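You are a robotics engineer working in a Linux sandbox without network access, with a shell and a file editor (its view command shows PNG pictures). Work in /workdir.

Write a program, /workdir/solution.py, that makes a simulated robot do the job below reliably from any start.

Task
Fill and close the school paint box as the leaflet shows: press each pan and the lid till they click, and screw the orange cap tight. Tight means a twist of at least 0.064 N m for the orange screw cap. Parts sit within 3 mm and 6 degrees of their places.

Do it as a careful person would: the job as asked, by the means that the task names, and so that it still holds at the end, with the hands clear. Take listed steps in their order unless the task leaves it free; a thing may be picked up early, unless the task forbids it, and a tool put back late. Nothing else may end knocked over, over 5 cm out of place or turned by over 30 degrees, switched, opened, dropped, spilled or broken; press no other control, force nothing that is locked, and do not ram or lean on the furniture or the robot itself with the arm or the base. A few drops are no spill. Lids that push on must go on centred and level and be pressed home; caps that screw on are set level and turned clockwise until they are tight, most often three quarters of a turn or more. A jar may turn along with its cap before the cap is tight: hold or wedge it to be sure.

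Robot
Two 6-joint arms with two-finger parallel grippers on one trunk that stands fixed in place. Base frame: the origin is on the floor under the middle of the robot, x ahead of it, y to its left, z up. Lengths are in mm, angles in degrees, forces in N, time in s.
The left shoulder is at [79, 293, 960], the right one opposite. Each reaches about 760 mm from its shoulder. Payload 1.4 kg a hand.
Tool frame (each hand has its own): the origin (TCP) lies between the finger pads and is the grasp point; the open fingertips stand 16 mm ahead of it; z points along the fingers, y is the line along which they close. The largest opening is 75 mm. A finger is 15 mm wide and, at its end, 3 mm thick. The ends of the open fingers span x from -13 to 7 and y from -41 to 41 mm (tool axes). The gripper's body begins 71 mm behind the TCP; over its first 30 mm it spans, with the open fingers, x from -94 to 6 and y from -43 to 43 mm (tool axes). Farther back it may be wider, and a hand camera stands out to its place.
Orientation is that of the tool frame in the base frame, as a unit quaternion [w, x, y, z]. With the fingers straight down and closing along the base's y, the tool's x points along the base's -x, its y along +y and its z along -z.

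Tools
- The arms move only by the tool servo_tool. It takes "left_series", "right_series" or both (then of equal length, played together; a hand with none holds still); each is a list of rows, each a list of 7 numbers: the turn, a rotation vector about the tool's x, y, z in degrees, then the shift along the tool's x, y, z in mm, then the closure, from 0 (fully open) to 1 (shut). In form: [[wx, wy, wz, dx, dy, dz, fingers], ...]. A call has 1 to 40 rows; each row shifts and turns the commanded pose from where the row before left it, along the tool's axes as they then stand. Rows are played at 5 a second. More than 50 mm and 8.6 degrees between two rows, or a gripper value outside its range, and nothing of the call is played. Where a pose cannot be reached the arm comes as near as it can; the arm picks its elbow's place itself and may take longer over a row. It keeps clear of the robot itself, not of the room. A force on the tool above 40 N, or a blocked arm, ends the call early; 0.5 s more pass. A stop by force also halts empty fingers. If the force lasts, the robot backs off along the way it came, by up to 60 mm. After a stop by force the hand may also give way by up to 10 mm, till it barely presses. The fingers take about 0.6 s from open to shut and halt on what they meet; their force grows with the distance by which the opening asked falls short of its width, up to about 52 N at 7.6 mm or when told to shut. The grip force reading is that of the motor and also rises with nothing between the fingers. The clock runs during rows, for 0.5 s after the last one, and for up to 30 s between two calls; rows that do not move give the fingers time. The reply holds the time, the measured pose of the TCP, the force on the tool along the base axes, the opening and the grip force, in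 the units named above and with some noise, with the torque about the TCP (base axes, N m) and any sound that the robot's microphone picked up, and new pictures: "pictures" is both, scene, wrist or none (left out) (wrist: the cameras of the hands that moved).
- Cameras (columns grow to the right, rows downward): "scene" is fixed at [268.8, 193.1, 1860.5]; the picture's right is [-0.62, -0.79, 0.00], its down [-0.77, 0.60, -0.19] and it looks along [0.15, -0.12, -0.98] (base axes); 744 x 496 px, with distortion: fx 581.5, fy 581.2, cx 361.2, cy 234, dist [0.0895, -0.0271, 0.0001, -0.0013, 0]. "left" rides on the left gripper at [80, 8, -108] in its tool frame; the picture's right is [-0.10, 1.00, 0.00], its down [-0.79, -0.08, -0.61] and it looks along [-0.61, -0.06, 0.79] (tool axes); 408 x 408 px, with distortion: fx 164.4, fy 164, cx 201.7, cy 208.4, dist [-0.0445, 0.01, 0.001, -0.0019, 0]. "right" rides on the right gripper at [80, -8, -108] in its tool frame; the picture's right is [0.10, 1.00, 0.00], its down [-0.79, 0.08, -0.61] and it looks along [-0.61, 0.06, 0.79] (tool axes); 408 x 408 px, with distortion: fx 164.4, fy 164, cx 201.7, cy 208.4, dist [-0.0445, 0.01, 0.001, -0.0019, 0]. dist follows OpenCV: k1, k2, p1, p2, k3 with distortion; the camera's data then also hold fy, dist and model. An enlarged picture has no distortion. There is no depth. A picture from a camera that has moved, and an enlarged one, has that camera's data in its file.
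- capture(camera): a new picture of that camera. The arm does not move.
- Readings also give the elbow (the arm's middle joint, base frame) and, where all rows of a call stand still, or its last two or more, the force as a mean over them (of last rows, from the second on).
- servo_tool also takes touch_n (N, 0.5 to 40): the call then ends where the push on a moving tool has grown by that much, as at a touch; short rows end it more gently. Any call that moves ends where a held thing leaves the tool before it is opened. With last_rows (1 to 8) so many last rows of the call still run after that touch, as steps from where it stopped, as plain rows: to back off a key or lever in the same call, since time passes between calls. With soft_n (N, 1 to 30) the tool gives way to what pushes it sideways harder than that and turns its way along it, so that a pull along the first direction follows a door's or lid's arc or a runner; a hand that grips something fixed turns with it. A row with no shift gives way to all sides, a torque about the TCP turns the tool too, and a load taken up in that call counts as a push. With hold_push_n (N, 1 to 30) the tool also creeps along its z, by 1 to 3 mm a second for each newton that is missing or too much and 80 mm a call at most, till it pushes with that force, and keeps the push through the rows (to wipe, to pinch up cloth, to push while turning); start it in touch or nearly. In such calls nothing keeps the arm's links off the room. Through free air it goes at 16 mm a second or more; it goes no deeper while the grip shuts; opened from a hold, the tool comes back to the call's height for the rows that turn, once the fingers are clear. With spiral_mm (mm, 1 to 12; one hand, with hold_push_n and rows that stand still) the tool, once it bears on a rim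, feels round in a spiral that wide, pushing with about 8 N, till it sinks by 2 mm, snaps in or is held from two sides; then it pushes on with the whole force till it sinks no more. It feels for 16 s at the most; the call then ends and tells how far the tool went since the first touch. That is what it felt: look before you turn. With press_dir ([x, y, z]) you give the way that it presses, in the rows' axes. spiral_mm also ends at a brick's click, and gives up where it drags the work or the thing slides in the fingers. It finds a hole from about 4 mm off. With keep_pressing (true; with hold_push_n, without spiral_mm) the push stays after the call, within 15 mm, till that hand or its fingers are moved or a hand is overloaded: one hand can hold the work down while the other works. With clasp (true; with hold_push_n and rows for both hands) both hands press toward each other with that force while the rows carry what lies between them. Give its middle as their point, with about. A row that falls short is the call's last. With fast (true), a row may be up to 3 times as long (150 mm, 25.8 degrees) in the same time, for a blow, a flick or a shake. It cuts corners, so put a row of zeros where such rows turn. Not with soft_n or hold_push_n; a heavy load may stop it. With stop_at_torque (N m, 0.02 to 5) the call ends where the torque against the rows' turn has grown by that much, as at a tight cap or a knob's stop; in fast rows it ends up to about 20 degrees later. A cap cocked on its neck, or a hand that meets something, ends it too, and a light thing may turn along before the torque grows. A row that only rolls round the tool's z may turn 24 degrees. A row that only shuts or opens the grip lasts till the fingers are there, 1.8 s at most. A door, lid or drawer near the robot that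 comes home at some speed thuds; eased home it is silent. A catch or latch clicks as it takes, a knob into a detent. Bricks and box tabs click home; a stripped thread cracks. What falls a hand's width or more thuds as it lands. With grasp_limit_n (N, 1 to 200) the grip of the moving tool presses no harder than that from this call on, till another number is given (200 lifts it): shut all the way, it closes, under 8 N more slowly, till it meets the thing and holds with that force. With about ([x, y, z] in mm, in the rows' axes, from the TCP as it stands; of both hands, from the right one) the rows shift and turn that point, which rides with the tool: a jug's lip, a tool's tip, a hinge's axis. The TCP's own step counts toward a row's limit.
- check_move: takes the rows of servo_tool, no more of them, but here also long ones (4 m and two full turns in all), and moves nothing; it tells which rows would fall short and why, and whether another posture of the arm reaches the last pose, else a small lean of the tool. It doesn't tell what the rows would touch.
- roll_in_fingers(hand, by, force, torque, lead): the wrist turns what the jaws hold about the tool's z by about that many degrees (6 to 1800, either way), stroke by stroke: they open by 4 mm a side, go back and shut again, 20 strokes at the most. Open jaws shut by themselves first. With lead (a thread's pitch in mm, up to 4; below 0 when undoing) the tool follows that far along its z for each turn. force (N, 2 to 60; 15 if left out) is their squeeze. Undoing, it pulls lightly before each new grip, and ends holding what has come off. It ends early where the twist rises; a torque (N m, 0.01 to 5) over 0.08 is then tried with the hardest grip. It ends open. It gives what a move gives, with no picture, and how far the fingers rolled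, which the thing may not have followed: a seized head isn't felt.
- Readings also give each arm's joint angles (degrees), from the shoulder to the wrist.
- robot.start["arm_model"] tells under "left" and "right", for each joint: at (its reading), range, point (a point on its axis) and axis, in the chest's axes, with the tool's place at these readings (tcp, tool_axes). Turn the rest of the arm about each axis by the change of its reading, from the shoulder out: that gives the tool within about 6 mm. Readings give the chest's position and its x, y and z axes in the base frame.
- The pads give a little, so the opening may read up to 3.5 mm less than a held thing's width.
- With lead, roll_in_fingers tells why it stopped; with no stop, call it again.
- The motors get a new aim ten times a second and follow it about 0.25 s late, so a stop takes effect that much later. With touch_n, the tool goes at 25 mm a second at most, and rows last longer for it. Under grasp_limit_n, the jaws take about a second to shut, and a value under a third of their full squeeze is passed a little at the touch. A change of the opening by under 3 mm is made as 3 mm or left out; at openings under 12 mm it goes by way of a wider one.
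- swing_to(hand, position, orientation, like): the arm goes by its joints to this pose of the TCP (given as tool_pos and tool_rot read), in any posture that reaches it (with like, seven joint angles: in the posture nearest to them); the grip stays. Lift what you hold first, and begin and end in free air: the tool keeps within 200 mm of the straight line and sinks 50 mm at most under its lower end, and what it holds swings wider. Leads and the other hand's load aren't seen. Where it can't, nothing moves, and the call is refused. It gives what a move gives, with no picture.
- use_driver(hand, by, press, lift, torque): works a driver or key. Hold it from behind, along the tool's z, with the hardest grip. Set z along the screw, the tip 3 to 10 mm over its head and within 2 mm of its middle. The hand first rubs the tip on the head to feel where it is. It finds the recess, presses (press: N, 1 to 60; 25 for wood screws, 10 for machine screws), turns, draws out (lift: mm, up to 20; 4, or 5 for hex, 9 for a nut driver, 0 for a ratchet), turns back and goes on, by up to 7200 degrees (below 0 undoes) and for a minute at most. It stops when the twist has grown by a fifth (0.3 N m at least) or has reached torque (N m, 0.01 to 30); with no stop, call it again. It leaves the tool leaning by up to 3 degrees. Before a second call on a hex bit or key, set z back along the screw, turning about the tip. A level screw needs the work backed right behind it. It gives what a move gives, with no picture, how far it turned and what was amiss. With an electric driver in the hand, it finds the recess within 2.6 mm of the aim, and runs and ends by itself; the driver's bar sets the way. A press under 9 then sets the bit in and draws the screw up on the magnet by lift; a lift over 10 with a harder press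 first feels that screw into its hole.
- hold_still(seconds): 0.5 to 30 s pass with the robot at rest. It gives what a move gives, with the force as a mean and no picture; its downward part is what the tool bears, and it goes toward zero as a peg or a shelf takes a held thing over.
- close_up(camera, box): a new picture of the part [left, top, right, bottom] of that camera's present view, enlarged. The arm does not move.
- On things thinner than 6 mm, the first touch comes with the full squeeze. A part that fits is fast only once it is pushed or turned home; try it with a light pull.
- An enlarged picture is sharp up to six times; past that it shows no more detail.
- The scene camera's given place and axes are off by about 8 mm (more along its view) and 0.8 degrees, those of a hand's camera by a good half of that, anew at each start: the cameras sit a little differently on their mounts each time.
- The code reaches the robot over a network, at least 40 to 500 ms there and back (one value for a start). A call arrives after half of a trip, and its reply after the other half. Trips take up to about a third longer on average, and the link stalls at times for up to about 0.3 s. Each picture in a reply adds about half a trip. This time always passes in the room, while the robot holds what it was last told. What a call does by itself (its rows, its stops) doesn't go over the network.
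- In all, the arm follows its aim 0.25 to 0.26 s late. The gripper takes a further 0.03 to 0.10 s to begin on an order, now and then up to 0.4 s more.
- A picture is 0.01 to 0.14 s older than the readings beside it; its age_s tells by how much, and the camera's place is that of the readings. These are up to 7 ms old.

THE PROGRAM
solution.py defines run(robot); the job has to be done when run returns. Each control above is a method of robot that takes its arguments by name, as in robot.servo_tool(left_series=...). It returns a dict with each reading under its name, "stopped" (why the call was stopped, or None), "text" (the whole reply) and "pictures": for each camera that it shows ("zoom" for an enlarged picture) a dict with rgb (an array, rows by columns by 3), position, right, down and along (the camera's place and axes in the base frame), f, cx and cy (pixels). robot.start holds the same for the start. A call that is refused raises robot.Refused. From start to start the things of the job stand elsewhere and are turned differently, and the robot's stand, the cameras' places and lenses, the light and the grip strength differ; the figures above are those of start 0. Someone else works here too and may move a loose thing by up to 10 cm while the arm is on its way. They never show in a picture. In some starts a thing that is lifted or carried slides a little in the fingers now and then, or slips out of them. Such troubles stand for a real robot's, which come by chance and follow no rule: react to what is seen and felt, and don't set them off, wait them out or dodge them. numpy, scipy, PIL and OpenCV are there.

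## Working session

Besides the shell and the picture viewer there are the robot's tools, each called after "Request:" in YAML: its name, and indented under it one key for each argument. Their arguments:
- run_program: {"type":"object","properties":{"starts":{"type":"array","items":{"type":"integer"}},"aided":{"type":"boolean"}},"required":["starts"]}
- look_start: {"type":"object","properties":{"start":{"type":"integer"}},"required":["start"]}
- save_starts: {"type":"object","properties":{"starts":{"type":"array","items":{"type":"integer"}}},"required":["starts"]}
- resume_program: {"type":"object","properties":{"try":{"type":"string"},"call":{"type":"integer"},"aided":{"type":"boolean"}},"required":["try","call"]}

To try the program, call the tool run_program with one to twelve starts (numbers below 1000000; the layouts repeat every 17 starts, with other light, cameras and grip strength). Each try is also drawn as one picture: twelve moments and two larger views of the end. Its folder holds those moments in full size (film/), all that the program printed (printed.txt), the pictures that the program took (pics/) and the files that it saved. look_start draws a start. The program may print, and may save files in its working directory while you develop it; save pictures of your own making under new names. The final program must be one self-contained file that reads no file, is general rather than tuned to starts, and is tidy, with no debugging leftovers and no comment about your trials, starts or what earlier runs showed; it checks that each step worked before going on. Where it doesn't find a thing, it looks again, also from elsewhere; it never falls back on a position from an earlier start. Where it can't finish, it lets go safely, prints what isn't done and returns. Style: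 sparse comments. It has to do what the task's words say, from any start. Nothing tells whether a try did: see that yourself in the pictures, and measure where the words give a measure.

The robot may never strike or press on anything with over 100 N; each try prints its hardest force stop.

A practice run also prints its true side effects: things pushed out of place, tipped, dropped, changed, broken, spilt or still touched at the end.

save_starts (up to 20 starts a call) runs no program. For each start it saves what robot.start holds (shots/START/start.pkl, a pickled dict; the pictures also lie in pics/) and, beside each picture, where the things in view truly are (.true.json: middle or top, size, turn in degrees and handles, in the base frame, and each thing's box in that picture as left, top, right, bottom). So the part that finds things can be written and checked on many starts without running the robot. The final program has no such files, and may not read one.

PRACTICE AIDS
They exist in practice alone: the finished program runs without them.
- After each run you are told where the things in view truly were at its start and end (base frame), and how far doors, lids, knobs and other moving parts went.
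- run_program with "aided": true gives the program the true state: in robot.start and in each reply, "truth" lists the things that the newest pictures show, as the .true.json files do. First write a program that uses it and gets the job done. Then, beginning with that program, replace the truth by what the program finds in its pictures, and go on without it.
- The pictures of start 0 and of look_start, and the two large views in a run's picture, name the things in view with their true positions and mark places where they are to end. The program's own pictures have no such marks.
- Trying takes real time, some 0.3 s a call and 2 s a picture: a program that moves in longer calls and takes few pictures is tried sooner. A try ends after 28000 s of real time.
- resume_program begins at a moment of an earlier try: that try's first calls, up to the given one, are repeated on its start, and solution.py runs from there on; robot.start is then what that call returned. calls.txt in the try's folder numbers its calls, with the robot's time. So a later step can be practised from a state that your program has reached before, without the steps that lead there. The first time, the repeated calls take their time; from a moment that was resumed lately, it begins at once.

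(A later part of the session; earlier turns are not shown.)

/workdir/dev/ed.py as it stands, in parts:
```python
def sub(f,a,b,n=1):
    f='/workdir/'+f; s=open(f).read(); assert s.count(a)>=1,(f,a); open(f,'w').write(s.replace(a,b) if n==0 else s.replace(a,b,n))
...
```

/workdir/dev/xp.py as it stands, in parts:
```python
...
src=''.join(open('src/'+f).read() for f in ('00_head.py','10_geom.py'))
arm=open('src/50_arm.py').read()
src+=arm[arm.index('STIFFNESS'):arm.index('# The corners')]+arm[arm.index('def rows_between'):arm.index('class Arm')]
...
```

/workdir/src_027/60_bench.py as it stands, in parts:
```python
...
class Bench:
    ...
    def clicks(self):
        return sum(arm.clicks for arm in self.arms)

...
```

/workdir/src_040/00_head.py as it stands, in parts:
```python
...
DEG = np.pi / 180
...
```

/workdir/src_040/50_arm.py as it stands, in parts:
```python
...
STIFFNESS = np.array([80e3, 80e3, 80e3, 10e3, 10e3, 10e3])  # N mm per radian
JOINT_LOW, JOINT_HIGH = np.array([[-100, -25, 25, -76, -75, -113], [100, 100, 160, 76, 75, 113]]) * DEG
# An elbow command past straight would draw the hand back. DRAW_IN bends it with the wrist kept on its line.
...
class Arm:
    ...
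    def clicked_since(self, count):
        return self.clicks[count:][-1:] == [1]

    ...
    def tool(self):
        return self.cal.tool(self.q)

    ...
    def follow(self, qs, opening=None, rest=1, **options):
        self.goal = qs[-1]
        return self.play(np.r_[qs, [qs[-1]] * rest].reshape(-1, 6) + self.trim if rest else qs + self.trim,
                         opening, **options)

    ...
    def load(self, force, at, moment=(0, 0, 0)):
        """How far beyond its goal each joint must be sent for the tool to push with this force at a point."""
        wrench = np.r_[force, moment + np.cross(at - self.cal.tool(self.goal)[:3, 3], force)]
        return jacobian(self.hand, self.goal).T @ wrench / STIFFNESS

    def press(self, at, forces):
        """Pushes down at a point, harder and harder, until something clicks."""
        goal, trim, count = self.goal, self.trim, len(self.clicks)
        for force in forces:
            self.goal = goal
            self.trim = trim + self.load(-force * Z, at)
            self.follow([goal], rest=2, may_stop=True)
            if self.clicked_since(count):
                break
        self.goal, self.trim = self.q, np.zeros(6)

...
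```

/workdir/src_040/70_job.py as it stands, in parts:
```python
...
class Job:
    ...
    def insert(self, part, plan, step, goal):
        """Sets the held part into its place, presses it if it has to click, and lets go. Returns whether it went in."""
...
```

```bash
cd /workdir && python - <<'EOF'
import sys; sys.path.insert(0,'dev')
from ed import sub
sub('src/50_arm.py','''        """Pushes down at a point, harder and harder, until something clicks."""
        goal, trim, count = self.goal, self.trim, len(self.clicks)
        for force in forces:
            self.goal = goal
            self.trim = trim + self.load(-force * Z, at)
            self.follow([goal], rest=2, may_stop=True)
            if self.clicked_since(count):
                break
''','''        """Pushes down at a point, harder and harder, until something clicks. A push leans if that spares the wrist."""
        goal, trim, count = self.goal, self.trim, len(self.clicks)
        ways = np.outer(np.linspace(0, 0.5, 6), self.tool[:3, 2] * (1, 1, 0)) - Z
        for force in forces:
            self.goal = goal
            loads = np.array([self.load(force * way, at) for way in ways])
            excess = np.maximum(abs(goal + trim + loads - self.q).max(1) / MOST_LAG, 1)
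            self.trim = trim + loads[excess.argmin()] / excess.min()
            self.follow([goal], rest=2, may_stop=True)
            if self.clicked_since(count):
                break
''')
sub('src/50_arm.py','''JOINT_LOW, JOINT_HIGH =''','''MOST_LAG = 8.8 * DEG  # a joint that lags its command by much more counts as blocked
JOINT_LOW, JOINT_HIGH =''')
EOF
cat dev/z9.py | head -60; python dev/build.py dev/dbg.py; cat src/60_bench.py
```

```text
from lib import *
class R:
    Refused=KeyError
    def __init__(s): s.start=load('shots/4/start.pkl')
r=R(); j=Job(r); a=j.bench.arms[0]
def servo(**k):
    rows=np.array(k['left_series']); assert len(rows)<=40 and norm(rows[:,3:6]).max()<50
    for w in rows: r.T=r.T@pose(exp(w[:3]*DEG),w[3:6])
    x,y,z,w=Rotation.from_matrix(r.T[:3,:3]).as_quat(); return dict(r.start,left_tool_pos=r.T[:3,3],left_tool_rot=[w,x,y,z],stopped=None,text='')
r.T=a.read; r.servo_tool=servo; r.swing_to=lambda **k:dict(r.start,stopped=None,text='')
a.travel(pose(facing(0,0),(0,0,50)),j.bench.airspace()); print(a.tool[:3,3]); a.dip(8); a.dip(0,11); print(a.tool[:3,3]); a.cal.pin(a.q,moved(a.cal.camera(a.q),(3,0,0,0,.02,0))); print(a.tool[:3,3],a.cal.joints(a.tool)[0]-a.q)
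a.touch_down(); print(a.tool[:3,3],a.press(0*X,(7,13)),a.room(a.tool)[1])
p=Part(PAN,pose(None,(-100,-200,7.5))); j.bench.parts=[p]; t=time.time(); pl=j.plan_for(p,STEPS[0]); print(time.time()-t,pl.first_grasp(p.pose,True,[(a,a.tool)]).cost,is_in_place(p.pose,STEPS[0]),[is_in_place(s.goal,s) for s in STEPS[11:]])
2455 lines


# ---------------------------------------------------------------- the bench and what is on it

IN_FRONT = (500.0, 40.0, 752.0)  # the middle of the table area in which the box is looked for


class Part:
    """A loose part: where it lies, or which arm holds it and how, and the colours seen of its paint."""

    def __init__(self, shape, place):
        self.shape, self.pose = shape, place
        self.holder, self.width, self.home, self.paints = None, 0.0, False, []
        self.hold, self.first_hold, self.taken_hold = None, None, None

    @property
    def spot(self):
        return self.pose[:3, 3]

    @property
    def shortfall(self):
        """How much narrower than the part the opening of the hand that holds it is."""
        return self.width * (1 - self.shape.squash) - self.holder.opening

    def cover(self, terrain):
        for hull in self.shape.hulls:
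            terrain.add(apply(self.pose, hull))

    @property
    def paint(self):
        return np.median(self.paints, 0)

    @property
    def looks_white(self):
        return bool(self.paints) and min(PAINTS, key=lambda name: paint_distance(self.paint, PAINTS[name])) == "white"

    def unlikeness(self, other):
        return paint_distance(self.paint, other.paint) if self.paints and other.paints else 0.1

    def note_paint(self, view, place):
        paint = paint_seen(view, place) if self.shape is PAN and place[2, 2] > 0.7 else None
        if paint is not None:
            self.paints.append(paint)


class Bench:
    """Both arms, and what is known of the things in front of them."""

    def __init__(self, robot):
        self.robot, self.parts, self.clicks = robot, [], []
        self.arms = [Arm(robot, hand, pose(None, IN_FRONT), self.clicks) for hand in HANDS]
        self.fixed = furniture(pose(None, IN_FRONT))
        self.shunned = Terrain()  # where nothing is to be put down
        self.surveyed = False

    def terrain(self, without=None):
        terrain = self.fixed.copy()
        for part in self.parts:
            if part is not without and part.holder is None:
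                part.cover(terrain)
        return terrain

    def airspace(self):
        """The terrain with room to spare, raised everywhere while the place of some part is unknown."""
        terrain = self.terrain().widened(10)
        return Terrain(np.maximum(terrain.height, 30 if self.surveyed else 60)) if self.missing() else terrain

    def held(self):
        return next((part for part in self.parts if part.holder), None)

    def missing(self):
        have = collections.Counter(part.shape for part in self.parts)
        return list((collections.Counter(step.shape for step in STEPS) - have).elements())

    def park(self, arm):
        side = SIDE[arm.hand]
        if not arm.parked:
            arm.travel(inv(arm.cal.box) @ pose(facing(side * 50, 10), (245, side * 520, 930)), self.airspace(), opening=OPEN)
        arm.parked = True

    def use(self, arm):
        for other in self.arms:
            if other is not arm:
                self.park(other)
        arm.parked = False
        return arm

    def nearest_arm(self, point):
        return self.arms[int(apply(self.arms[0].cal.box, [point])[0, 1] < 0)]

    def go_and_see(self, arm, point, distance, earlier=(), wish=-3 * Z):
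        """Takes the arm to where it sees the point, about along the wish and unlike the earlier lines of sight."""
        terrain, options = self.airspace(), []
        for scale, slant in itertools.product((1, 1.3, 1.7), (20, 5)):
            tools, sight, cost = arm.vantages(point, scale * distance, terrain, slant)
            cost += 1.2 * (scale - 1) - sight @ wish + (slant < 20) * 0.1
            for before in earlier:
                cost += 2 * np.exp(-(norm(sight - before) / 0.4) ** 2)
            options += zip(cost, tools, sight)
        if not options:
            raise Failure("there is no place to look from")
        _, tool, sight = min(options, key=lambda option: option[0])
        with contextlib.suppress(Setback):
            self.use(arm).travel(tool, terrain, opening=OPEN)
        return sight

    def landmarks(self, view):
        """The edges of the box and of the pans that have clicked into it, as far as no part hides them."""
        pans = [part for part in self.parts if part.home and part.shape is PAN]
        frames = BOX_EDGES
        for pan in pans:
            frames = frames[(abs(frames.points - pan.spot)[:, :2] > np.divide(PAN_SLOT, 2) + 0.5).any(1)]
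        cakes = [PAN.edges(view, pan.pose).placed(pan.pose) for pan in pans]
        edges = Edges.join([frames] + [cake[cake.points[:, 2] > 17.5][::2] for cake in cakes])
        for part in self.parts:
            place = view.tool @ part.hold if part.holder is view.arm else part.pose
            if norm(place[:2, 3]) < 220:
                edges = edges[~part.shape.hides(place, view.eye, edges.points + 0.7 * unit(view.eye - edges.points))]
        return edges

    def sight_box(self, arm, middle=None, radius=0.0, learn=True):
        """A picture of the box, with the camera's pose corrected by it if view.sure.

        A picture of just a part of it also pins the arm's calibration there.
        """
        view = arm.look(corners((-62, -110, 10), (62, 110, 10)), 5) if middle is None else arm.look(middle, radius)
        view.sure = arm.find_box(view, self.landmarks(view), learn)
        if view.sure and middle is not None:
            arm.cal.pin(view.q, view.cam)
        return view

    def landmarks_seen(self, view):
        """Those landmarks that show in a view, and those that should but do not."""
        edges, _, _, strength = find_steps(view, self.landmarks(view), 0.7)
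        return edges[strength > 3.5 * view.grain], edges[strength <= 3.5 * view.grain]

    def covered_spots(self, view):
        """Points in the box where something unknown hides the landmarks, each with a score."""
        lost = self.landmarks_seen(view)[1].points
        near = norm(lost[:, None] - lost) < 18
        return [(some.sum() / 30, view.on_plane(view.pixels(lost[some].mean(0))[0], 20)) for some in near]

    def locate_box(self):
        earlier = []
        for arm, shift in zip(self.arms * 3, (0, 0, 150, -150, 300, -300)):
            earlier.append(self.go_and_see(arm, shift * Y, 380, earlier))
            wide = arm.look(shift * Y, 260)
            for guess in box_guesses(wide, 200 + abs(shift), 3.0):
                close = arm.look(apply(guess, corners((-62, -110, 10), (62, 110, 10))), 25)
                fit = Fit(lambda *_: BOX_EDGES, [close], guess, sigmas(15, 4), (10, 8, 6, 4, 2, 1, 1))
                if fit.share > 0.75 and fit.support > 100:
                    box = pose(None, IN_FRONT + fit.pose[:3, 3] * (1, 1, 0))
                    for each in self.arms:
                        each.cal.box = box
                    self.fixed = furniture(box)
                    return
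        raise Failure("the box was not found")

    def start_up(self):
        for arm in self.arms:
            self.park(arm)
            arm.find_fingers()
        self.locate_box()
        for arm in self.arms:
            earlier = []
            for distance in (260, 200, 380, 200, 260):
                earlier.append(self.go_and_see(arm, 0 * X, distance, earlier))
                self.sight_box(arm)
            if len(arm.cal.sightings) < 3:
                raise Failure(f"the {arm.hand} camera does not make out the box")

    def views_of(self, point, distance, radius, count=2):
        """Pictures of a point from several sides. In the box, its landmarks are masked out."""
        arm, earlier, views = self.nearest_arm(point), [], []
        for _ in range(count):
            earlier.append(self.go_and_see(arm, point, distance, earlier))
            pinned = over_box(point) and self.sight_box(arm, point, 110).sure
            views.append(arm.look(point, radius))
            if pinned:
                marks = self.landmarks_seen(views[-1])[0]
                for spot, along in zip(marks.points, marks.along):
                    views[-1].block([spot - 2 * along, spot + 2 * along], 0.2)
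        return views

    def add(self, shape, views, fit):
        """Takes a part into the list, unless it is there already."""
        if any(norm(part.spot - fit.pose[:3, 3]) < 12 for part in self.parts):
            return
        part = Part(shape, above_table(shape, fit.pose, views))
        for k, view in enumerate(views):
            part.note_paint(view, fit.seen_by(view, k))
        if shape not in self.missing():
            twins = [other for other in self.parts if other.shape is shape and not other.home]
            if not twins:
                return
            self.parts.remove(min(twins, key=part.unlikeness))
        self.parts.append(part)

    def inspect(self, point):
        views = self.views_of(point, 210, 42)
        found = identify(views, point)
        if found:
            self.add(found[0], views, found[1])

    def explained(self, point):
        """Whether a known part accounts for edges around this point."""
        return any((abs(apply(inv(part.pose), [point])[0]) < part.shape.half + 9 * (not part.home)).all() for part in self.parts)

    def scan(self, points, least=0.35, earlier=()):
        """Looks at the table around these points, and inspects what it finds there until no part is missing."""
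        tiles, spots = [], []
        for point in points:
            arm = self.nearest_arm(point)
            self.go_and_see(arm, point, 300, earlier)
            view = self.sight_box(arm) if norm(point) < 300 else None
            if view and view.sure and norm(point) < 120 and self.surveyed:
                spots += self.covered_spots(view)
            tiles.append((arm.look(point, 125), point))
        for view, _ in tiles:
            view.cam = view.arm.cal.camera(view.q)
        for shape in STREAKS:
            streaks = [streak(view, point, 150, *STREAKS[shape][:2]) for view, point in tiles if shape in self.missing()]
            for length, place in sorted(streaks, key=lambda found: -found[0])[:3]:
                if length and shape in self.missing():
                    radius = norm(shape.half) + 15
                    views = self.views_of(place[:3, 3], 2 * radius, radius)
                    fit = fit_long(shape, views, place[:3, 3])
                    if fit and fit.share > 0.55:
                        self.add(shape, views, fit)
        spots += [(score * (0.6 if point[0] < -232 else 1), point) for view, middle in tiles
                  for score, point in enclosed_spots(view, middle, 150) if -260 < point[0] < 165 and not over_box(point, 12)]
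        queue = []
        for score, point in sorted(spots, key=lambda spot: -spot[0]):
            if score > least and not self.explained(point) and all(norm(point - other) > 24 for other in queue):
                queue.append(point)
        count = len(self.missing())
        for point in sorted(queue[:count], key=lambda p: p[1]) + queue[count:count + 8]:
            if any(shape in SKETCHES for shape in self.missing()) and not self.explained(point):
                self.inspect(point)

    def survey(self):
        """Searches the whole table, each time from other places, until all parts are found."""
        for shift, least, earlier in ((0, 0.35, ()), (75, 0.25, [-Z]), (-40, 0.2, [unit(X - Z)])):
            if self.missing():
                rows = [y + shift for y in (380, 230, 80, -80, -230, -380)] + [-455] * (shift > 0)
                self.scan([np.array([x, y, 0.0]) for y in rows for x in (-145, 40)], least, earlier)
        if self.missing():
            raise Failure("not found: " + ", ".join(shape.name for shape in self.missing()))
        self.surveyed = True

    def look_in_box(self, part):
        """Measures the pose of a part that is in the box about where it was thought to be. Returns whether it is."""
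        shape, terrain, radius = part.shape, self.terrain(part), norm(part.shape.half) + 18
        views, model = self.views_of(part.spot, max(210, 2 * radius), radius, 3), unhidden(shape, terrain)
        fit = seat_fit(shape, terrain, views, part.pose)
        if fit.share < 0.8:
            starts = [track(shape, view, part.pose, sigmas(3, 5), axis, model).pose for view in views for axis in (X, Y, Z)]
            fit = max((Fit(model, views, start, sigmas(4, 8), (4, 3, 2, 1, 0.7), slack=0.3) for start in [part.pose] + starts),
                      key=lambda each: each.merit)
        found = fit.share > 0.6 * shape.clarity
        part.pose = fit.pose if found else part.pose
        return found

    def look_again(self, part):
        """Finds a part anew that is not, or may not be, as it was last seen."""
        point = part.spot * (1, 1, 0) + (18 if over_box(part.spot) else 6) * Z
        if over_box(point) and part in self.parts and self.look_in_box(part):
            return
        self.parts = [other for other in self.parts if other is not part]
        if part.shape in SKETCHES:
            self.inspect(point)
        for offsets in ([0 * X], [90 * Y, -90 * Y]):
            if self.missing():
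                self.scan([point * (1, 1, 0) + offset for offset in offsets])
        self.survey()

    def part_for(self, step):
        """The part that a step asks for. Pans are told apart by matching all their colours at once."""
        parts = [part for part in self.parts if part.shape is step.shape and not part.home]
        if step.shape is not PAN:
            return parts[0]
        names = list(PAINTS)[-len(parts):]
        costs = [[paint_distance(part.paint, PAINTS[name]) ** 2 if part.paints else 0 for part in parts] for name in names]
        return parts[linear_sum_assignment(costs)[1][0]]
```

```bash
cd /workdir && python dev/z9.py
```

```text
[-22.74  12.18  45.79]
[-22.8   12.21  34.79]
[-21.97  12.21  33.2 ] [-0.  0. -0.  0.  0.  0.]
[-22.14  12.31   3.17] None -0.6453186745683865
0.5243310928344727 5.243428984387085 False [np.True_, np.True_, np.True_, np.True_, np.True_, np.True_, np.True_]
```

Request:
run_program:
  starts: [275,268,269,266,274,260,261,262,267,270,272,276]
  aided: true

```text
start 275: the program ran to its end; ended at 1553 s after 1254 calls; force stops 0; side effects: none; picture: runs/044_start275/film.png
truly, at the start (base frame, mm): paint brush middle [501.0, 270.0, 764.0], turned -90.0 degrees; yellow dabber middle [402.0, 292.0, 754.0], turned 103.0 degrees; green eraser middle [483.0, 423.0, 754.0], turned 96.0 degrees; square water well middle [696.0, 47.0, 764.0], turned -44.0 degrees; white paint pan middle [582.0, -188.0, 759.0], turned -104.0 degrees; yellow paint pan middle [559.0, -279.0, 759.0], turned -170.0 degrees; orange paint pan middle [643.0, -386.0, 759.0], turned -88.0 degrees; red paint pan middle [429.0, -197.0, 759.0], turned 27.0 degrees; pink paint pan middle [399.0, -323.0, 747.0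], turned -151.0 degrees; purple paint pan middle [630.0, -214.0, 759.0], turned -34.0 degrees; blue paint pan middle [630.0, -285.0, 759.0], turned 158.0 degrees; teal paint pan middle [681.0, -312.0, 759.0], turned -117.0 degrees; green paint pan middle [476.0, -227.0, 759.0], turned -96.0 degrees; brown paint pan middle [519.0, -266.0, 759.0], turned 7.0 degrees; grey paint pan middle [423.0, -376.0, 759.0], turned -166.0 degrees; black paint pan middle [525.0, -189.0, 759.0], turned -91.0 degrees
truly, at the end (base frame, mm): paint brush middle [524.0, 17.0, 768.0], turned -90.0 degrees; yellow dabber middle [569.0, -99.0, 765.0], turned 90.0 degrees; green eraser middle [526.0, -99.0, 763.0], turned 90.0 degrees; square water well middle [616.0, -98.0, 768.0], turned -2.0 degrees; white paint pan middle [618.0, 86.0, 764.0], turned -90.0 degrees; yellow paint pan middle [618.0, 58.0, 764.0], turned -90.0 degrees; orange paint pan middle [619.0, 30.0, 764.0], turned -89.0 degrees; red paint pan middle [619.0, 2.0, 764.0], turned 91.0 degrees; pink paint pan middle [619.0, -26.0, 764.0], turned -89.0 degrees; purple paint pan middle [619.0, -54.0, 764.0], turned -89.0 degrees; blue paint pan middle [562.0, 85.0, 764.0], turned -90.0 degrees; teal paint pan middle [562.0, 57.0, 764.0], turned -89.0 degrees; green paint pan middle [563.0, 29.0, 764.0], turned -90.0 degrees; brown paint pan middle [563.0, 1.0, 764.0], turned 91.0 degrees; grey paint pan middle [563.0, -27.0, 764.0], turned -90.0 degrees; black paint pan middle [563.0, -55.0, 764.0], turned -90.0 degrees
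[512]   !! right ['grip', 'let_go', 'release'] ["right hand out of reach, approached as far as the arm can: ro
[551]   !! right ['grip', 'let_go', 'release'] ["right hand out of reach, approached as far as the arm can: ro
[725]   !! right ['grip', 'let_go', 'release'] ["right hand out of reach, approached as far as the arm can: ro
[758]   !! right ['grip', 'let_go', 'release'] ["right hand out of reach, approached as far as the arm can: ro
[941]   !! right ['grip', 'turn_cap', 'tighten'] ['stops so far: 4', 'stopped in row 1 (right hand): the held 
done 18 cpu 70 clicks 13 mem [210, 199]

start 268: the program ran to its end; ended at 1672 s after 1222 calls; force stops 0; side effects: none; picture: runs/044_start268/film.png
truly, at the start (base frame, mm): paint brush middle [451.0, 220.0, 764.0], turned -90.0 degrees; yellow dabber middle [372.0, 340.0, 761.0], turned 51.0 degrees; green eraser middle [378.0, 155.0, 759.0], turned 143.0 degrees; square water well middle [641.0, 42.0, 764.0], turned -110.0 degrees; white paint pan middle [384.0, -327.0, 759.0], turned -155.0 degrees; yellow paint pan middle [342.0, -251.0, 747.0], turned -60.0 degrees; orange paint pan middle [598.0, -277.0, 759.0], turned -150.0 degrees; red paint pan middle [501.0, -456.0, 759.0], turned -155.0 degrees; pink paint pan middle [589.0, -486.0, 755.0], turned 12.0 degrees; purple paint pan middle [350.0, -452.0, 747.0], turned -87.0 degrees; blue paint pan middle [545.0, -377.0, 759.0], turned 18.0 degrees; teal paint pan middle [597.0, -342.0, 759.0], turned -130.0 degrees; green paint pan middle [584.0, -433.0, 759.0], turned -55.0 degrees; brown paint pan middle [451.0, -238.0, 759.0], turned -137.0 degrees; grey paint pan middle [379.0, -382.0, 759.0], turned 179.0 degrees;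 black paint pan middle [484.0, -371.0, 759.0], turned -172.0 degrees
truly, at the end (base frame, mm): paint brush middle [474.0, -33.0, 768.0], turned -90.0 degrees; yellow dabber middle [518.0, -148.0, 765.0], turned 90.0 degrees; green eraser middle [476.0, -149.0, 763.0], turned 90.0 degrees; square water well middle [566.0, -148.0, 768.0], turned 178.0 degrees; white paint pan middle [568.0, 36.0, 764.0], turned -89.0 degrees; yellow paint pan middle [568.0, 8.0, 764.0], turned -89.0 degrees; orange paint pan middle [569.0, -20.0, 764.0], turned -89.0 degrees; red paint pan middle [569.0, -48.0, 764.0], turned -89.0 degrees; pink paint pan middle [569.0, -76.0, 764.0], turned 91.0 degrees; purple paint pan middle [569.0, -104.0, 764.0], turned -89.0 degrees; blue paint pan middle [512.0, 36.0, 764.0], turned 91.0 degrees; teal paint pan middle [512.0, 8.0, 764.0], turned -89.0 degrees; green paint pan middle [513.0, -20.0, 764.0], turned 91.0 degrees; brown paint pan middle [513.0, -48.0, 764.0], turned -89.0 degrees; grey paint pan middle [513.0, -76.0, 764.0], turned -90.0 degrees; black paint pan middle [513.0, -104.0, 764.0], turned -90.0 degrees
[679] SETBACK teal pan the part is not where it was take transfer advance
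[953] SETBACK water well the part is not where it was take transfer advance
done 18 cpu 73 clicks 13 mem [209, 205]

start 269: the program ran to its end; ended at 2135 s after 1550 calls; force stops 0; side effects: none; picture: runs/044_start269/film.png
truly, at the start (base frame, mm): paint brush middle [500.0, 320.0, 764.0], turned -90.0 degrees; yellow dabber middle [442.0, 462.0, 758.0], turned -90.0 degrees; green eraser middle [442.0, 295.0, 759.0], turned -106.0 degrees; square water well middle [373.0, 383.0, 752.0], turned 103.0 degrees; white paint pan middle [671.0, -247.0, 759.0], turned -131.0 degrees; yellow paint pan middle [401.0, -217.0, 751.0], turned 169.0 degrees; orange paint pan middle [396.0, -275.0, 751.0], turned -139.0 degrees; red paint pan middle [628.0, -373.0, 759.0], turned 90.0 degrees; pink paint pan middle [537.0, -281.0, 759.0], turned 58.0 degrees; purple paint pan middle [389.0, -343.0, 747.0], turned 70.0 degrees; blue paint pan middle [619.0, -270.0, 759.0], turned 34.0 degrees; teal paint pan middle [649.0, -194.0, 759.0], turned -152.0 degrees; green paint pan middle [542.0, -139.0, 759.0], turned 92.0 degrees; brown paint pan middle [580.0, -386.0, 754.0], turned 161.0 degrees; grey paint pan middle [593.0, -156.0, 759.0], turned -169.0 degrees; black paint pan middle [462.0, -255.0, 759.0], turned -118.0 degrees
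truly, at the end (base frame, mm): paint brush middle [522.0, 68.0, 768.0], turned -90.0 degrees; yellow dabber middle [567.0, -49.0, 765.0], turned 91.0 degrees; green eraser middle [525.0, -49.0, 763.0], turned -90.0 degrees; square water well middle [616.0, -48.0, 768.0], turned 178.0 degrees; white paint pan middle [617.0, 136.0, 764.0], turned -90.0 degrees; yellow paint pan middle [618.0, 108.0, 764.0], turned 90.0 degrees; orange paint pan middle [618.0, 80.0, 764.0], turned 90.0 degrees; red paint pan middle [618.0, 52.0, 764.0], turned 90.0 degrees; pink paint pan middle [618.0, 24.0, 764.0], turned 91.0 degrees; purple paint pan middle [618.0, -4.0, 764.0], turned 91.0 degrees; blue paint pan middle [561.0, 136.0, 764.0], turned -90.0 degrees; teal paint pan middle [562.0, 108.0, 764.0], turned -90.0 degrees; green paint pan middle [562.0, 80.0, 764.0], turned 90.0 degrees; brown paint pan middle [562.0, 52.0, 764.0], turned -90.0 degrees; grey paint pan middle [562.0, 24.0, 764.0], turned -90.0 degrees; black paint pan middle [562.0, -4.0, 764.0], turned -90.0 degrees
[264] SETBACK white pan the part is not where it was take transfer advance
[293] SETBACK white pan the part is not where it was take transfer advance
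[595]  poke orange pan
[720]  poke red pan
[786]   !! right ['grip', 'let_go', 'release'] ["right hand out of reach, approached as far as the arm can: ro
[1271]   !! right ['grip', 'let_go', 'release'] ["right hand out of reach, approached as far as the arm can: r
[2125]   !! left ['grip', 'let_go', 'release'] ["left hand out of reach, approached as far as the arm can: row
done 18 cpu 85 clicks 13 mem [218, 212]

start 266: the program ran to its end; ended at 1781 s after 1381 calls; force stops 0; side effects: none; picture: runs/044_start266/film.png
truly, at the start (base frame, mm): paint brush middle [501.0, 370.0, 764.0], turned -90.0 degrees; yellow dabber middle [412.0, 444.0, 758.0], turned -16.0 degrees; green eraser middle [426.0, 326.0, 759.0], turned -139.0 degrees; square water well middle [471.0, 257.0, 764.0], turned -72.0 degrees; white paint pan middle [668.0, -365.0, 747.0], turned -91.0 degrees; yellow paint pan middle [508.0, -217.0, 759.0], turned -42.0 degrees; orange paint pan middle [508.0, -292.0, 759.0], turned 4.0 degrees; red paint pan middle [410.0, -154.0, 754.0], turned 90.0 degrees; pink paint pan middle [652.0, -228.0, 759.0], turned 76.0 degrees; purple paint pan middle [506.0, -122.0, 759.0], turned 2.0 degrees; blue paint pan middle [557.0, -102.0, 759.0], turned 92.0 degrees; teal paint pan middle [398.0, -307.0, 751.0], turned 135.0 degrees; green paint pan middle [394.0, -103.0, 747.0], turned -97.0 degrees; brown paint pan middle [602.0, -140.0, 759.0], turned -177.0 degrees; grey paint pan middle [586.0, -240.0, 759.0], turned 62.0 degrees; black paint pan middle [427.0, -232.0, 759.0], turned 135.0 degrees
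truly, at the end (base frame, mm): paint brush middle [524.0, 119.0, 768.0], turned -90.0 degrees; yellow dabber middle [568.0, 1.0, 765.0], turned -90.0 degrees; green eraser middle [526.0, 2.0, 763.0], turned -91.0 degrees; square water well middle [616.0, 2.0, 768.0], turned -2.0 degrees; white paint pan middle [619.0, 186.0, 764.0], turned 90.0 degrees; yellow paint pan middle [619.0, 158.0, 764.0], turned -90.0 degrees; orange paint pan middle [619.0, 130.0, 764.0], turned 90.0 degrees; red paint pan middle [619.0, 102.0, 764.0], turned -90.0 degrees; pink paint pan middle [619.0, 74.0, 764.0], turned 90.0 degrees; purple paint pan middle [619.0, 46.0, 764.0], turned 90.0 degrees; blue paint pan middle [563.0, 186.0, 764.0], turned 89.0 degrees; teal paint pan middle [563.0, 158.0, 764.0], turned 89.0 degrees; green paint pan middle [563.0, 130.0, 764.0], turned -91.0 degrees; brown paint pan middle [563.0, 102.0, 764.0], turned -90.0 degrees; grey paint pan middle [563.0, 74.0, 764.0], turned 90.0 degrees; black paint pan middle [563.0, 46.0, 764.0], turned 90.0 degrees

done 18 cpu 84 clicks 13 mem [214, 209]

start 274: the program ran to its end; ended at 1829 s after 1481 calls; force stops 0; side effects: none; picture: runs/044_start274/film.png
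truly, at the start (base frame, mm): paint brush middle [501.0, 320.0, 764.0], turned -90.0 degrees; yellow dabber middle [499.0, 447.0, 761.0], turned 114.0 degrees; green eraser middle [424.0, 358.0, 759.0], turned 86.0 degrees; square water well middle [444.0, 259.0, 764.0], turned -54.0 degrees; white paint pan middle [565.0, -373.0, 759.0], turned -141.0 degrees; yellow paint pan middle [671.0, -213.0, 759.0], turned -154.0 degrees; orange paint pan middle [649.0, -387.0, 754.0], turned 2.0 degrees; red paint pan middle [648.0, -145.0, 759.0], turned -33.0 degrees; pink paint pan middle [670.0, -323.0, 759.0], turned -52.0 degrees; purple paint pan middle [438.0, -254.0, 759.0], turned -29.0 degrees; blue paint pan middle [441.0, -172.0, 759.0], turned -18.0 degrees; teal paint pan middle [579.0, -294.0, 759.0], turned 16.0 degrees; green paint pan middle [391.0, -308.0, 747.0], turned -121.0 degrees; brown paint pan middle [506.0, -224.0, 759.0], turned -131.0 degrees; grey paint pan middle [388.0, -211.0, 747.0], turned 32.0 degrees; black paint pan middle [449.0, -382.0, 756.0], turned -42.0 degrees
truly, at the end (base frame, mm): paint brush middle [524.0, 68.0, 768.0], turned -90.0 degrees; yellow dabber middle [568.0, -46.0, 765.0], turned 90.0 degrees; green eraser middle [526.0, -47.0, 763.0], turned 89.0 degrees; square water well middle [616.0, -47.0, 768.0], turned 178.0 degrees; white paint pan middle [619.0, 137.0, 764.0], turned -90.0 degrees; yellow paint pan middle [619.0, 109.0, 764.0], turned -90.0 degrees; orange paint pan middle [619.0, 81.0, 764.0], turned 90.0 degrees; red paint pan middle [619.0, 53.0, 764.0], turned -90.0 degrees; pink paint pan middle [619.0, 25.0, 764.0], turned -90.0 degrees; purple paint pan middle [619.0, -3.0, 764.0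], turned -90.0 degrees; blue paint pan middle [563.0, 137.0, 764.0], turned -90.0 degrees; teal paint pan middle [563.0, 109.0, 764.0], turned 90.0 degrees; green paint pan middle [563.0, 81.0, 764.0], turned -90.0 degrees; brown paint pan middle [563.0, 53.0, 764.0], turned -90.0 degrees; grey paint pan middle [563.0, 25.0, 764.0], turned 90.0 degrees; black paint pan middle [563.0, -3.0, 764.0], turned -90.0 degrees
[349] SETBACK yellow pan the part is not where it was take transfer advance
[1044]  poke grey pan
done 18 cpu 79 clicks 13 mem [206, 202]

start 260: the program ran to its end; ended at 1597 s after 1158 calls; force stops 0; side effects: none; picture: runs/044_start260/film.png
truly, at the start (base frame, mm): paint brush middle [350.0, 370.0, 764.0], turned -90.0 degrees; yellow dabber middle [294.0, 227.0, 761.0], turned -33.0 degrees; green eraser middle [307.0, 153.0, 759.0], turned 25.0 degrees; square water well middle [251.0, 290.0, 758.0], turned -1.0 degrees; white paint pan middle [238.0, -143.0, 747.0], turned -42.0 degrees; yellow paint pan middle [363.0, -236.0, 759.0], turned 21.0 degrees; orange paint pan middle [497.0, -99.0, 759.0], turned 52.0 degrees; red paint pan middle [410.0, -95.0, 759.0], turned -90.0 degrees; pink paint pan middle [434.0, -223.0, 759.0], turned 150.0 degrees; purple paint pan middle [500.0, -163.0, 759.0], turned -28.0 degrees; blue paint pan middle [237.0, -200.0, 747.0], turned 154.0 degrees; teal paint pan middle [341.0, -323.0, 759.0], turned -96.0 degrees; green paint pan middle [284.0, -184.0, 759.0], turned -88.0 degrees; brown paint pan middle [241.0, -255.0, 747.0], turned 65.0 degrees; grey paint pan middle [306.0, -251.0, 759.0], turned -147.0 degrees; black paint pan middle [402.0, -290.0, 759.0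], turned -115.0 degrees
truly, at the end (base frame, mm): paint brush middle [374.0, 118.0, 768.0], turned -90.0 degrees; yellow dabber middle [418.0, 3.0, 765.0], turned -90.0 degrees; green eraser middle [376.0, 3.0, 763.0], turned -90.0 degrees; square water well middle [466.0, 3.0, 768.0], turned -1.0 degrees; white paint pan middle [469.0, 187.0, 764.0], turned -90.0 degrees; yellow paint pan middle [469.0, 159.0, 764.0], turned 90.0 degrees; orange paint pan middle [469.0, 131.0, 764.0], turned 90.0 degrees; red paint pan middle [469.0, 103.0, 764.0], turned -90.0 degrees; pink paint pan middle [469.0, 75.0, 764.0], turned -90.0 degrees; purple paint pan middle [469.0, 47.0, 764.0], turned 90.0 degrees; blue paint pan middle [413.0, 187.0, 764.0], turned -90.0 degrees; teal paint pan middle [413.0, 159.0, 764.0], turned -90.0 degrees; green paint pan middle [413.0, 131.0, 764.0], turned -90.0 degrees; brown paint pan middle [413.0, 103.0, 764.0], turned 90.0 degrees; grey paint pan middle [413.0, 75.0, 764.0], turned -90.0 degrees; black paint pan middle [413.0, 47.0, 764.0], turned -90.0 degrees
[904] SETBACK black pan the part is not where it was take transfer advance
[1521]   !! left ['follow', 'slide', 'take'] ['stopped in row 5 (left hand): the held thing left the tool; the
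[1521] SETBACK lid stopped in row 5 (left hand): the held thing left the tool;  follow slide take
done 18 cpu 67 clicks 13 mem [203, 194]

start 261: the program ran to its end; ended at 1841 s after 1452 calls; force stops 0; side effects: none; picture: runs/044_start261/film.png
truly, at the start (base frame, mm): paint brush middle [500.0, 370.0, 764.0], turned -90.0 degrees; yellow dabber middle [426.0, 514.0, 758.0], turned -58.0 degrees; green eraser middle [460.0, 225.0, 759.0], turned -103.0 degrees; square water well middle [461.0, 372.0, 764.0], turned -107.0 degrees; white paint pan middle [525.0, -292.0, 759.0], turned 57.0 degrees; yellow paint pan middle [466.0, -299.0, 759.0], turned 92.0 degrees; orange paint pan middle [649.0, -241.0, 759.0], turned 117.0 degrees; red paint pan middle [586.0, -86.0, 759.0], turned 155.0 degrees; pink paint pan middle [523.0, -150.0, 759.0], turned -6.0 degrees; purple paint pan middle [572.0, -218.0, 759.0], turned 55.0 degrees; blue paint pan middle [579.0, -138.0, 759.0], turned -99.0 degrees; teal paint pan middle [422.0, -235.0, 759.0], turned -62.0 degrees; green paint pan middle [482.0, -96.0, 759.0], turned 47.0 degrees; brown paint pan middle [662.0, -102.0, 759.0], turned -69.0 degrees; grey paint pan middle [650.0, -166.0, 759.0], turned 69.0 degrees; black paint pan middle [424.0, -157.0, 759.0], turned -116.0 degrees
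truly, at the end (base frame, mm): paint brush middle [523.0, 118.0, 768.0], turned -90.0 degrees; yellow dabber middle [568.0, 2.0, 765.0], turned -90.0 degrees; green eraser middle [525.0, 3.0, 763.0], turned -90.0 degrees; square water well middle [615.0, 3.0, 768.0], turned 179.0 degrees; white paint pan middle [618.0, 187.0, 764.0], turned 91.0 degrees; yellow paint pan middle [618.0, 159.0, 764.0], turned 90.0 degrees; orange paint pan middle [618.0, 131.0, 764.0], turned 91.0 degrees; red paint pan middle [618.0, 103.0, 764.0], turned 90.0 degrees; pink paint pan middle [618.0, 75.0, 764.0], turned 90.0 degrees; purple paint pan middle [618.0, 47.0, 764.0], turned 90.0 degrees; blue paint pan middle [562.0, 187.0, 764.0], turned 90.0 degrees; teal paint pan middle [562.0, 159.0, 764.0], turned 91.0 degrees; green paint pan middle [562.0, 131.0, 764.0], turned 90.0 degrees; brown paint pan middle [562.0, 103.0, 764.0], turned -90.0 degrees; grey paint pan middle [562.0, 75.0, 764.0], turned 90.0 degrees; black paint pan middle [562.0, 47.0, 764.0], turned -90.0 degrees

done 18 cpu 70 clicks 13 mem [213, 205]

start 262: the program ran to its end; ended at 1731 s after 1328 calls; force stops 0; side effects: none; picture: runs/044_start262/film.png
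truly, at the start (base frame, mm): paint brush middle [451.0, 370.0, 764.0], turned -90.0 degrees; yellow dabber middle [532.0, 274.0, 761.0], turned -117.0 degrees; green eraser middle [391.0, 500.0, 759.0], turned -128.0 degrees; square water well middle [350.0, 266.0, 758.0], turned -166.0 degrees; white paint pan middle [397.0, -348.0, 751.0], turned 41.0 degrees; yellow paint pan middle [462.0, -272.0, 759.0], turned 178.0 degrees; orange paint pan middle [388.0, -120.0, 759.0], turned 100.0 degrees; red paint pan middle [546.0, -108.0, 759.0], turned 151.0 degrees; pink paint pan middle [483.0, -214.0, 759.0], turned -147.0 degrees; purple paint pan middle [594.0, -209.0, 759.0], turned -84.0 degrees; blue paint pan middle [466.0, -125.0, 759.0], turned -108.0 degrees; teal paint pan middle [564.0, -255.0, 759.0], turned -122.0 degrees; green paint pan middle [542.0, -200.0, 759.0], turned 62.0 degrees; brown paint pan middle [510.0, -308.0, 759.0], turned 109.0 degrees; grey paint pan middle [374.0, -210.0, 759.0], turned 47.0 degrees; black paint pan middle [340.0, -264.0, 747.0], turned 33.0 degrees
truly, at the end (base frame, mm): paint brush middle [472.0, 117.0, 768.0], turned -90.0 degrees; yellow dabber middle [516.0, 2.0, 765.0], turned -90.0 degrees; green eraser middle [473.0, 2.0, 763.0], turned -90.0 degrees; square water well middle [564.0, 2.0, 768.0], turned 179.0 degrees; white paint pan middle [568.0, 186.0, 764.0], turned -90.0 degrees; yellow paint pan middle [568.0, 158.0, 764.0], turned 90.0 degrees; orange paint pan middle [568.0, 130.0, 764.0], turned 90.0 degrees; red paint pan middle [568.0, 102.0, 764.0], turned 89.0 degrees; pink paint pan middle [567.0, 74.0, 764.0], turned -90.0 degrees; purple paint pan middle [567.0, 46.0, 764.0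], turned -90.0 degrees; blue paint pan middle [512.0, 187.0, 764.0], turned -90.0 degrees; teal paint pan middle [512.0, 159.0, 764.0], turned -90.0 degrees; green paint pan middle [512.0, 131.0, 764.0], turned 90.0 degrees; brown paint pan middle [512.0, 103.0, 764.0], turned -90.0 degrees; grey paint pan middle [511.0, 75.0, 764.0], turned 90.0 degrees; black paint pan middle [511.0, 47.0, 764.0], turned 90.0 degrees
[698]  inserted blue pan False [ -44.8 -309.6   -4.1    0.1    0.4  -17.6]
[1094]   !! right ['grip', 'let_go', 'release'] ["right hand out of reach, approached as far as the arm can: r
[1545] SETBACK brush the part may not be in its place transfer advance persist
done 18 cpu 75 clicks 13 mem [209, 202]

start 267: the program ran to its end; ended at 2317 s after 1673 calls; force stops 0; side effects: none; picture: runs/044_start267/film.png
truly, at the start (base frame, mm): paint brush middle [501.0, 370.0, 764.0], turned -90.0 degrees; yellow dabber middle [484.0, 525.0, 755.0], turned 109.0 degrees; green eraser middle [449.0, 440.0, 759.0], turned 68.0 degrees; square water well middle [353.0, 21.0, 757.0], turned -25.0 degrees; white paint pan middle [651.0, -183.0, 759.0], turned 86.0 degrees; yellow paint pan middle [387.0, -288.0, 747.0], turned -123.0 degrees; orange paint pan middle [458.0, -85.0, 759.0], turned 105.0 degrees; red paint pan middle [390.0, -91.0, 747.0], turned -1.0 degrees; pink paint pan middle [498.0, -230.0, 759.0], turned -38.0 degrees; purple paint pan middle [557.0, -180.0, 759.0], turned -153.0 degrees; blue paint pan middle [533.0, -115.0, 759.0], turned 4.0 degrees; teal paint pan middle [594.0, -293.0, 759.0], turned -26.0 degrees; green paint pan middle [431.0, -226.0, 759.0], turned 180.0 degrees; brown paint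 pan middle [622.0, -114.0, 759.0], turned -123.0 degrees; grey paint pan middle [482.0, -171.0, 759.0], turned 29.0 degrees; black paint pan middle [664.0, -282.0, 759.0], turned -31.0 degrees
truly, at the end (base frame, mm): paint brush middle [524.0, 115.0, 768.0], turned -90.0 degrees; yellow dabber middle [567.0, 2.0, 765.0], turned -90.0 degrees; green eraser middle [525.0, 0.0, 763.0], turned 90.0 degrees; square water well middle [616.0, 1.0, 768.0], turned -91.0 degrees; white paint pan middle [618.0, 186.0, 764.0], turned 90.0 degrees; yellow paint pan middle [618.0, 158.0, 764.0], turned 90.0 degrees; orange paint pan middle [618.0, 130.0, 764.0], turned 90.0 degrees; red paint pan middle [618.0, 102.0, 764.0], turned 90.0 degrees; pink paint pan middle [619.0, 74.0, 764.0], turned 90.0 degrees; purple paint pan middle [619.0, 46.0, 764.0], turned -90.0 degrees; blue paint pan middle [562.0, 185.0, 764.0], turned 91.0 degrees; teal paint pan middle [562.0, 157.0, 764.0], turned 90.0 degrees; green paint pan middle [562.0, 129.0, 764.0], turned -90.0 degrees; brown paint pan middle [562.0, 101.0, 764.0], turned 90.0 degrees; grey paint pan middle [562.0, 73.0, 764.0], turned -90.0 degrees; black paint pan middle [563.0, 45.0, 764.0], turned 90.0 degrees
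[307] SETBACK white pan the part is not where it was take transfer advance
[324] SETBACK white pan the part is not where it was take transfer advance
[404] SETBACK white pan the part is not where it was take transfer advance
[505]  poke white pan
[607]  poke yellow pan
[905]  poke purple pan
done 18 cpu 103 clicks 13 mem [213, 204]

start 270: the program ran to its end; ended at 1431 s after 1053 calls; force stops 0; side effects: none; picture: runs/044_start270/film.png
truly, at the start (base frame, mm): paint brush middle [350.0, 270.0, 764.0], turned -90.0 degrees; yellow dabber middle [292.0, 376.0, 761.0], turned -177.0 degrees; green eraser middle [273.0, 166.0, 759.0], turned 13.0 degrees; square water well middle [272.0, 107.0, 764.0], turned 38.0 degrees; white paint pan middle [261.0, -408.0, 755.0], turned 72.0 degrees; yellow paint pan middle [363.0, -329.0, 759.0], turned -36.0 degrees; orange paint pan middle [521.0, -237.0, 759.0], turned 8.0 degrees; red paint pan middle [362.0, -273.0, 759.0], turned 171.0 degrees; pink paint pan middle [491.0, -424.0, 759.0], turned -113.0 degrees; purple paint pan middle [344.0, -396.0, 759.0], turned -18.0 degrees; blue paint pan middle [474.0, -252.0, 759.0], turned 79.0 degrees; teal paint pan middle [530.0, -319.0, 759.0], turned 28.0 degrees; green paint pan middle [278.0, -274.0, 759.0], turned 97.0 degrees; brown paint pan middle [454.0, -187.0, 759.0], turned 53.0 degrees; grey paint pan middle [455.0, -369.0, 759.0], turned -30.0 degrees; black paint pan middle [254.0, -349.0, 747.0], turned -11.0 degrees
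truly, at the end (base frame, mm): paint brush middle [373.0, 18.0, 768.0], turned -90.0 degrees; yellow dabber middle [417.0, -98.0, 765.0], turned 90.0 degrees; green eraser middle [374.0, -96.0, 763.0], turned -90.0 degrees; square water well middle [465.0, -97.0, 768.0], turned 88.0 degrees; white paint pan middle [468.0, 87.0, 764.0], turned -90.0 degrees; yellow paint pan middle [468.0, 59.0, 764.0], turned 90.0 degrees; orange paint pan middle [468.0, 31.0, 764.0], turned 90.0 degrees; red paint pan middle [468.0, 3.0, 764.0], turned -90.0 degrees; pink paint pan middle [468.0, -25.0, 764.0], turned -90.0 degrees; purple paint pan middle [468.0, -53.0, 764.0], turned 90.0 degrees; blue paint pan middle [412.0, 87.0, 764.0], turned 90.0 degrees; teal paint pan middle [412.0, 59.0, 764.0], turned 90.0 degrees; green paint pan middle [412.0, 31.0, 764.0], turned 90.0 degrees; brown paint pan middle [412.0, 3.0, 764.0], turned 90.0 degrees; grey paint pan middle [412.0, -25.0, 764.0], turned 90.0 degrees; black paint pan middle [412.0, -53.0, 764.0], turned 90.0 degrees

done 18 cpu 61 clicks 13 mem [207, 198]

start 272: the program ran to its end; ended at 1937 s after 1562 calls; force stops 0; side effects: none; picture: runs/044_start272/film.png
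truly, at the start (base frame, mm): paint brush middle [501.0, 370.0, 764.0], turned -90.0 degrees; yellow dabber middle [498.0, 531.0, 753.0], turned 6.0 degrees; green eraser middle [430.0, 461.0, 759.0], turned 41.0 degrees; square water well middle [433.0, 316.0, 764.0], turned 68.0 degrees; white paint pan middle [392.0, -104.0, 747.0], turned 85.0 degrees; yellow paint pan middle [427.0, -224.0, 759.0], turned -144.0 degrees; orange paint pan middle [610.0, -287.0, 759.0], turned 130.0 degrees; red paint pan middle [669.0, -146.0, 759.0], turned -32.0 degrees; pink paint pan middle [513.0, -235.0, 759.0], turned -23.0 degrees; purple paint pan middle [559.0, -308.0, 759.0], turned 111.0 degrees; blue paint pan middle [392.0, -311.0, 747.0], turned -42.0 degrees; teal paint pan middle [678.0, -258.0, 759.0], turned 148.0 degrees; green paint pan middle [524.0, -110.0, 759.0], turned 35.0 degrees; brown paint pan middle [608.0, -107.0, 759.0], turned 25.0 degrees; grey paint pan middle [393.0, -156.0, 751.0], turned 162.0 degrees; black paint pan middle [575.0, -202.0, 759.0], turned 94.0 degrees
truly, at the end (base frame, mm): paint brush middle [523.0, 114.0, 770.0], turned -91.0 degrees; yellow dabber middle [566.0, 1.0, 765.0], turned 90.0 degrees; green eraser middle [524.0, 2.0, 763.0], turned 90.0 degrees; square water well middle [615.0, 2.0, 768.0], turned -2.0 degrees; white paint pan middle [619.0, 186.0, 764.0], turned 89.0 degrees; yellow paint pan middle [619.0, 158.0, 764.0], turned -90.0 degrees; orange paint pan middle [618.0, 130.0, 764.0], turned 90.0 degrees; red paint pan middle [618.0, 102.0, 764.0], turned -90.0 degrees; pink paint pan middle [618.0, 74.0, 764.0], turned -91.0 degrees; purple paint pan middle [618.0, 46.0, 764.0], turned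 90.0 degrees; blue paint pan middle [563.0, 186.0, 764.0], turned -90.0 degrees; teal paint pan middle [563.0, 158.0, 764.0], turned -90.0 degrees; green paint pan middle [562.0, 130.0, 764.0], turned 89.0 degrees; brown paint pan middle [562.0, 102.0, 764.0], turned 90.0 degrees; grey paint pan middle [562.0, 74.0, 764.0], turned -91.0 degrees; black paint pan middle [562.0, 46.0, 764.0], turned 90.0 degrees
Stopped: not found: lid. Not done: lid
[387]   !! left ['follow', 'let_go', 'release'] ['heard: pop']
[392]  poke orange pan
[849]  poke green pan
[1753]   !! left ['follow', 'travel', 'bring'] ['stops so far: 3', 'stopped in row 5 (left hand): the held thi
[1753] SETBACK lid stopped in row 5 (left hand): the held thing left the tool;  follow travel bring
[1781]   !! left ['follow', 'travel', 'bring'] ['stops so far: 3', 'stopped in row 6 (left hand): the held thi
[1781] SETBACK lid stopped in row 6 (left hand): the held thing left the tool;  follow travel bring
done 17 cpu 90 clicks 12 mem [221, 204]

start 276: the program ran to its end; ended at 1994 s after 1259 calls; force stops 0; side effects: none; picture: runs/044_start276/film.png
truly, at the start (base frame, mm): paint brush middle [400.0, 270.0, 764.0], turned -90.0 degrees; yellow dabber middle [397.0, 429.0, 753.0], turned 159.0 degrees; green eraser middle [463.0, 205.0, 759.0], turned 124.0 degrees; square water well middle [259.0, 213.0, 752.0], turned 169.0 degrees; white paint pan middle [331.0, -279.0, 759.0], turned -14.0 degrees; yellow paint pan middle [377.0, -282.0, 759.0], turned 40.0 degrees; orange paint pan middle [487.0, -336.0, 759.0], turned 138.0 degrees; red paint pan middle [511.0, -268.0, 759.0], turned 135.0 degrees; pink paint pan middle [288.0, -410.0, 747.0], turned 122.0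 degrees; purple paint pan middle [366.0, -189.0, 759.0], turned -70.0 degrees; blue paint pan middle [489.0, -203.0, 759.0], turned 13.0 degrees; teal paint pan middle [468.0, -423.0, 759.0], turned 149.0 degrees; green paint pan middle [312.0, -363.0, 756.0], turned 101.0 degrees; brown paint pan middle [561.0, -424.0, 759.0], turned 75.0 degrees; grey paint pan middle [421.0, -202.0, 759.0], turned 12.0 degrees; black paint pan middle [303.0, -192.0, 747.0], turned 162.0 degrees
truly, at the end (base frame, mm): paint brush middle [424.0, 18.0, 768.0], turned -90.0 degrees; yellow dabber middle [466.0, -97.0, 765.0], turned 90.0 degrees; green eraser middle [426.0, -98.0, 763.0], turned 90.0 degrees; square water well middle [515.0, -98.0, 768.0], turned 178.0 degrees; white paint pan middle [518.0, 86.0, 764.0], turned 90.0 degrees; yellow paint pan middle [518.0, 58.0, 764.0], turned 90.0 degrees; orange paint pan middle [518.0, 30.0, 764.0], turned 90.0 degrees; red paint pan middle [518.0, 2.0, 764.0], turned 91.0 degrees; pink paint pan middle [518.0, -26.0, 764.0], turned 90.0 degrees; purple paint pan middle [518.0, -54.0, 764.0], turned 90.0 degrees; blue paint pan middle [462.0, 86.0, 764.0], turned 90.0 degrees; teal paint pan middle [462.0, 58.0, 764.0], turned -90.0 degrees; green paint pan middle [462.0, 30.0, 764.0], turned 90.0 degrees; brown paint pan middle [462.0, 2.0, 764.0], turned 91.0 degrees; grey paint pan middle [462.0, -26.0, 764.0], turned 90.0 degrees; black paint pan middle [462.0, -54.0, 764.0], turned -90.0 degrees
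[1275]  inserted water well False [-147.9  109.3   -0.5  -29.8 -111.2  109.5]
done 18 cpu 74 clicks 13 mem [208, 201]
```

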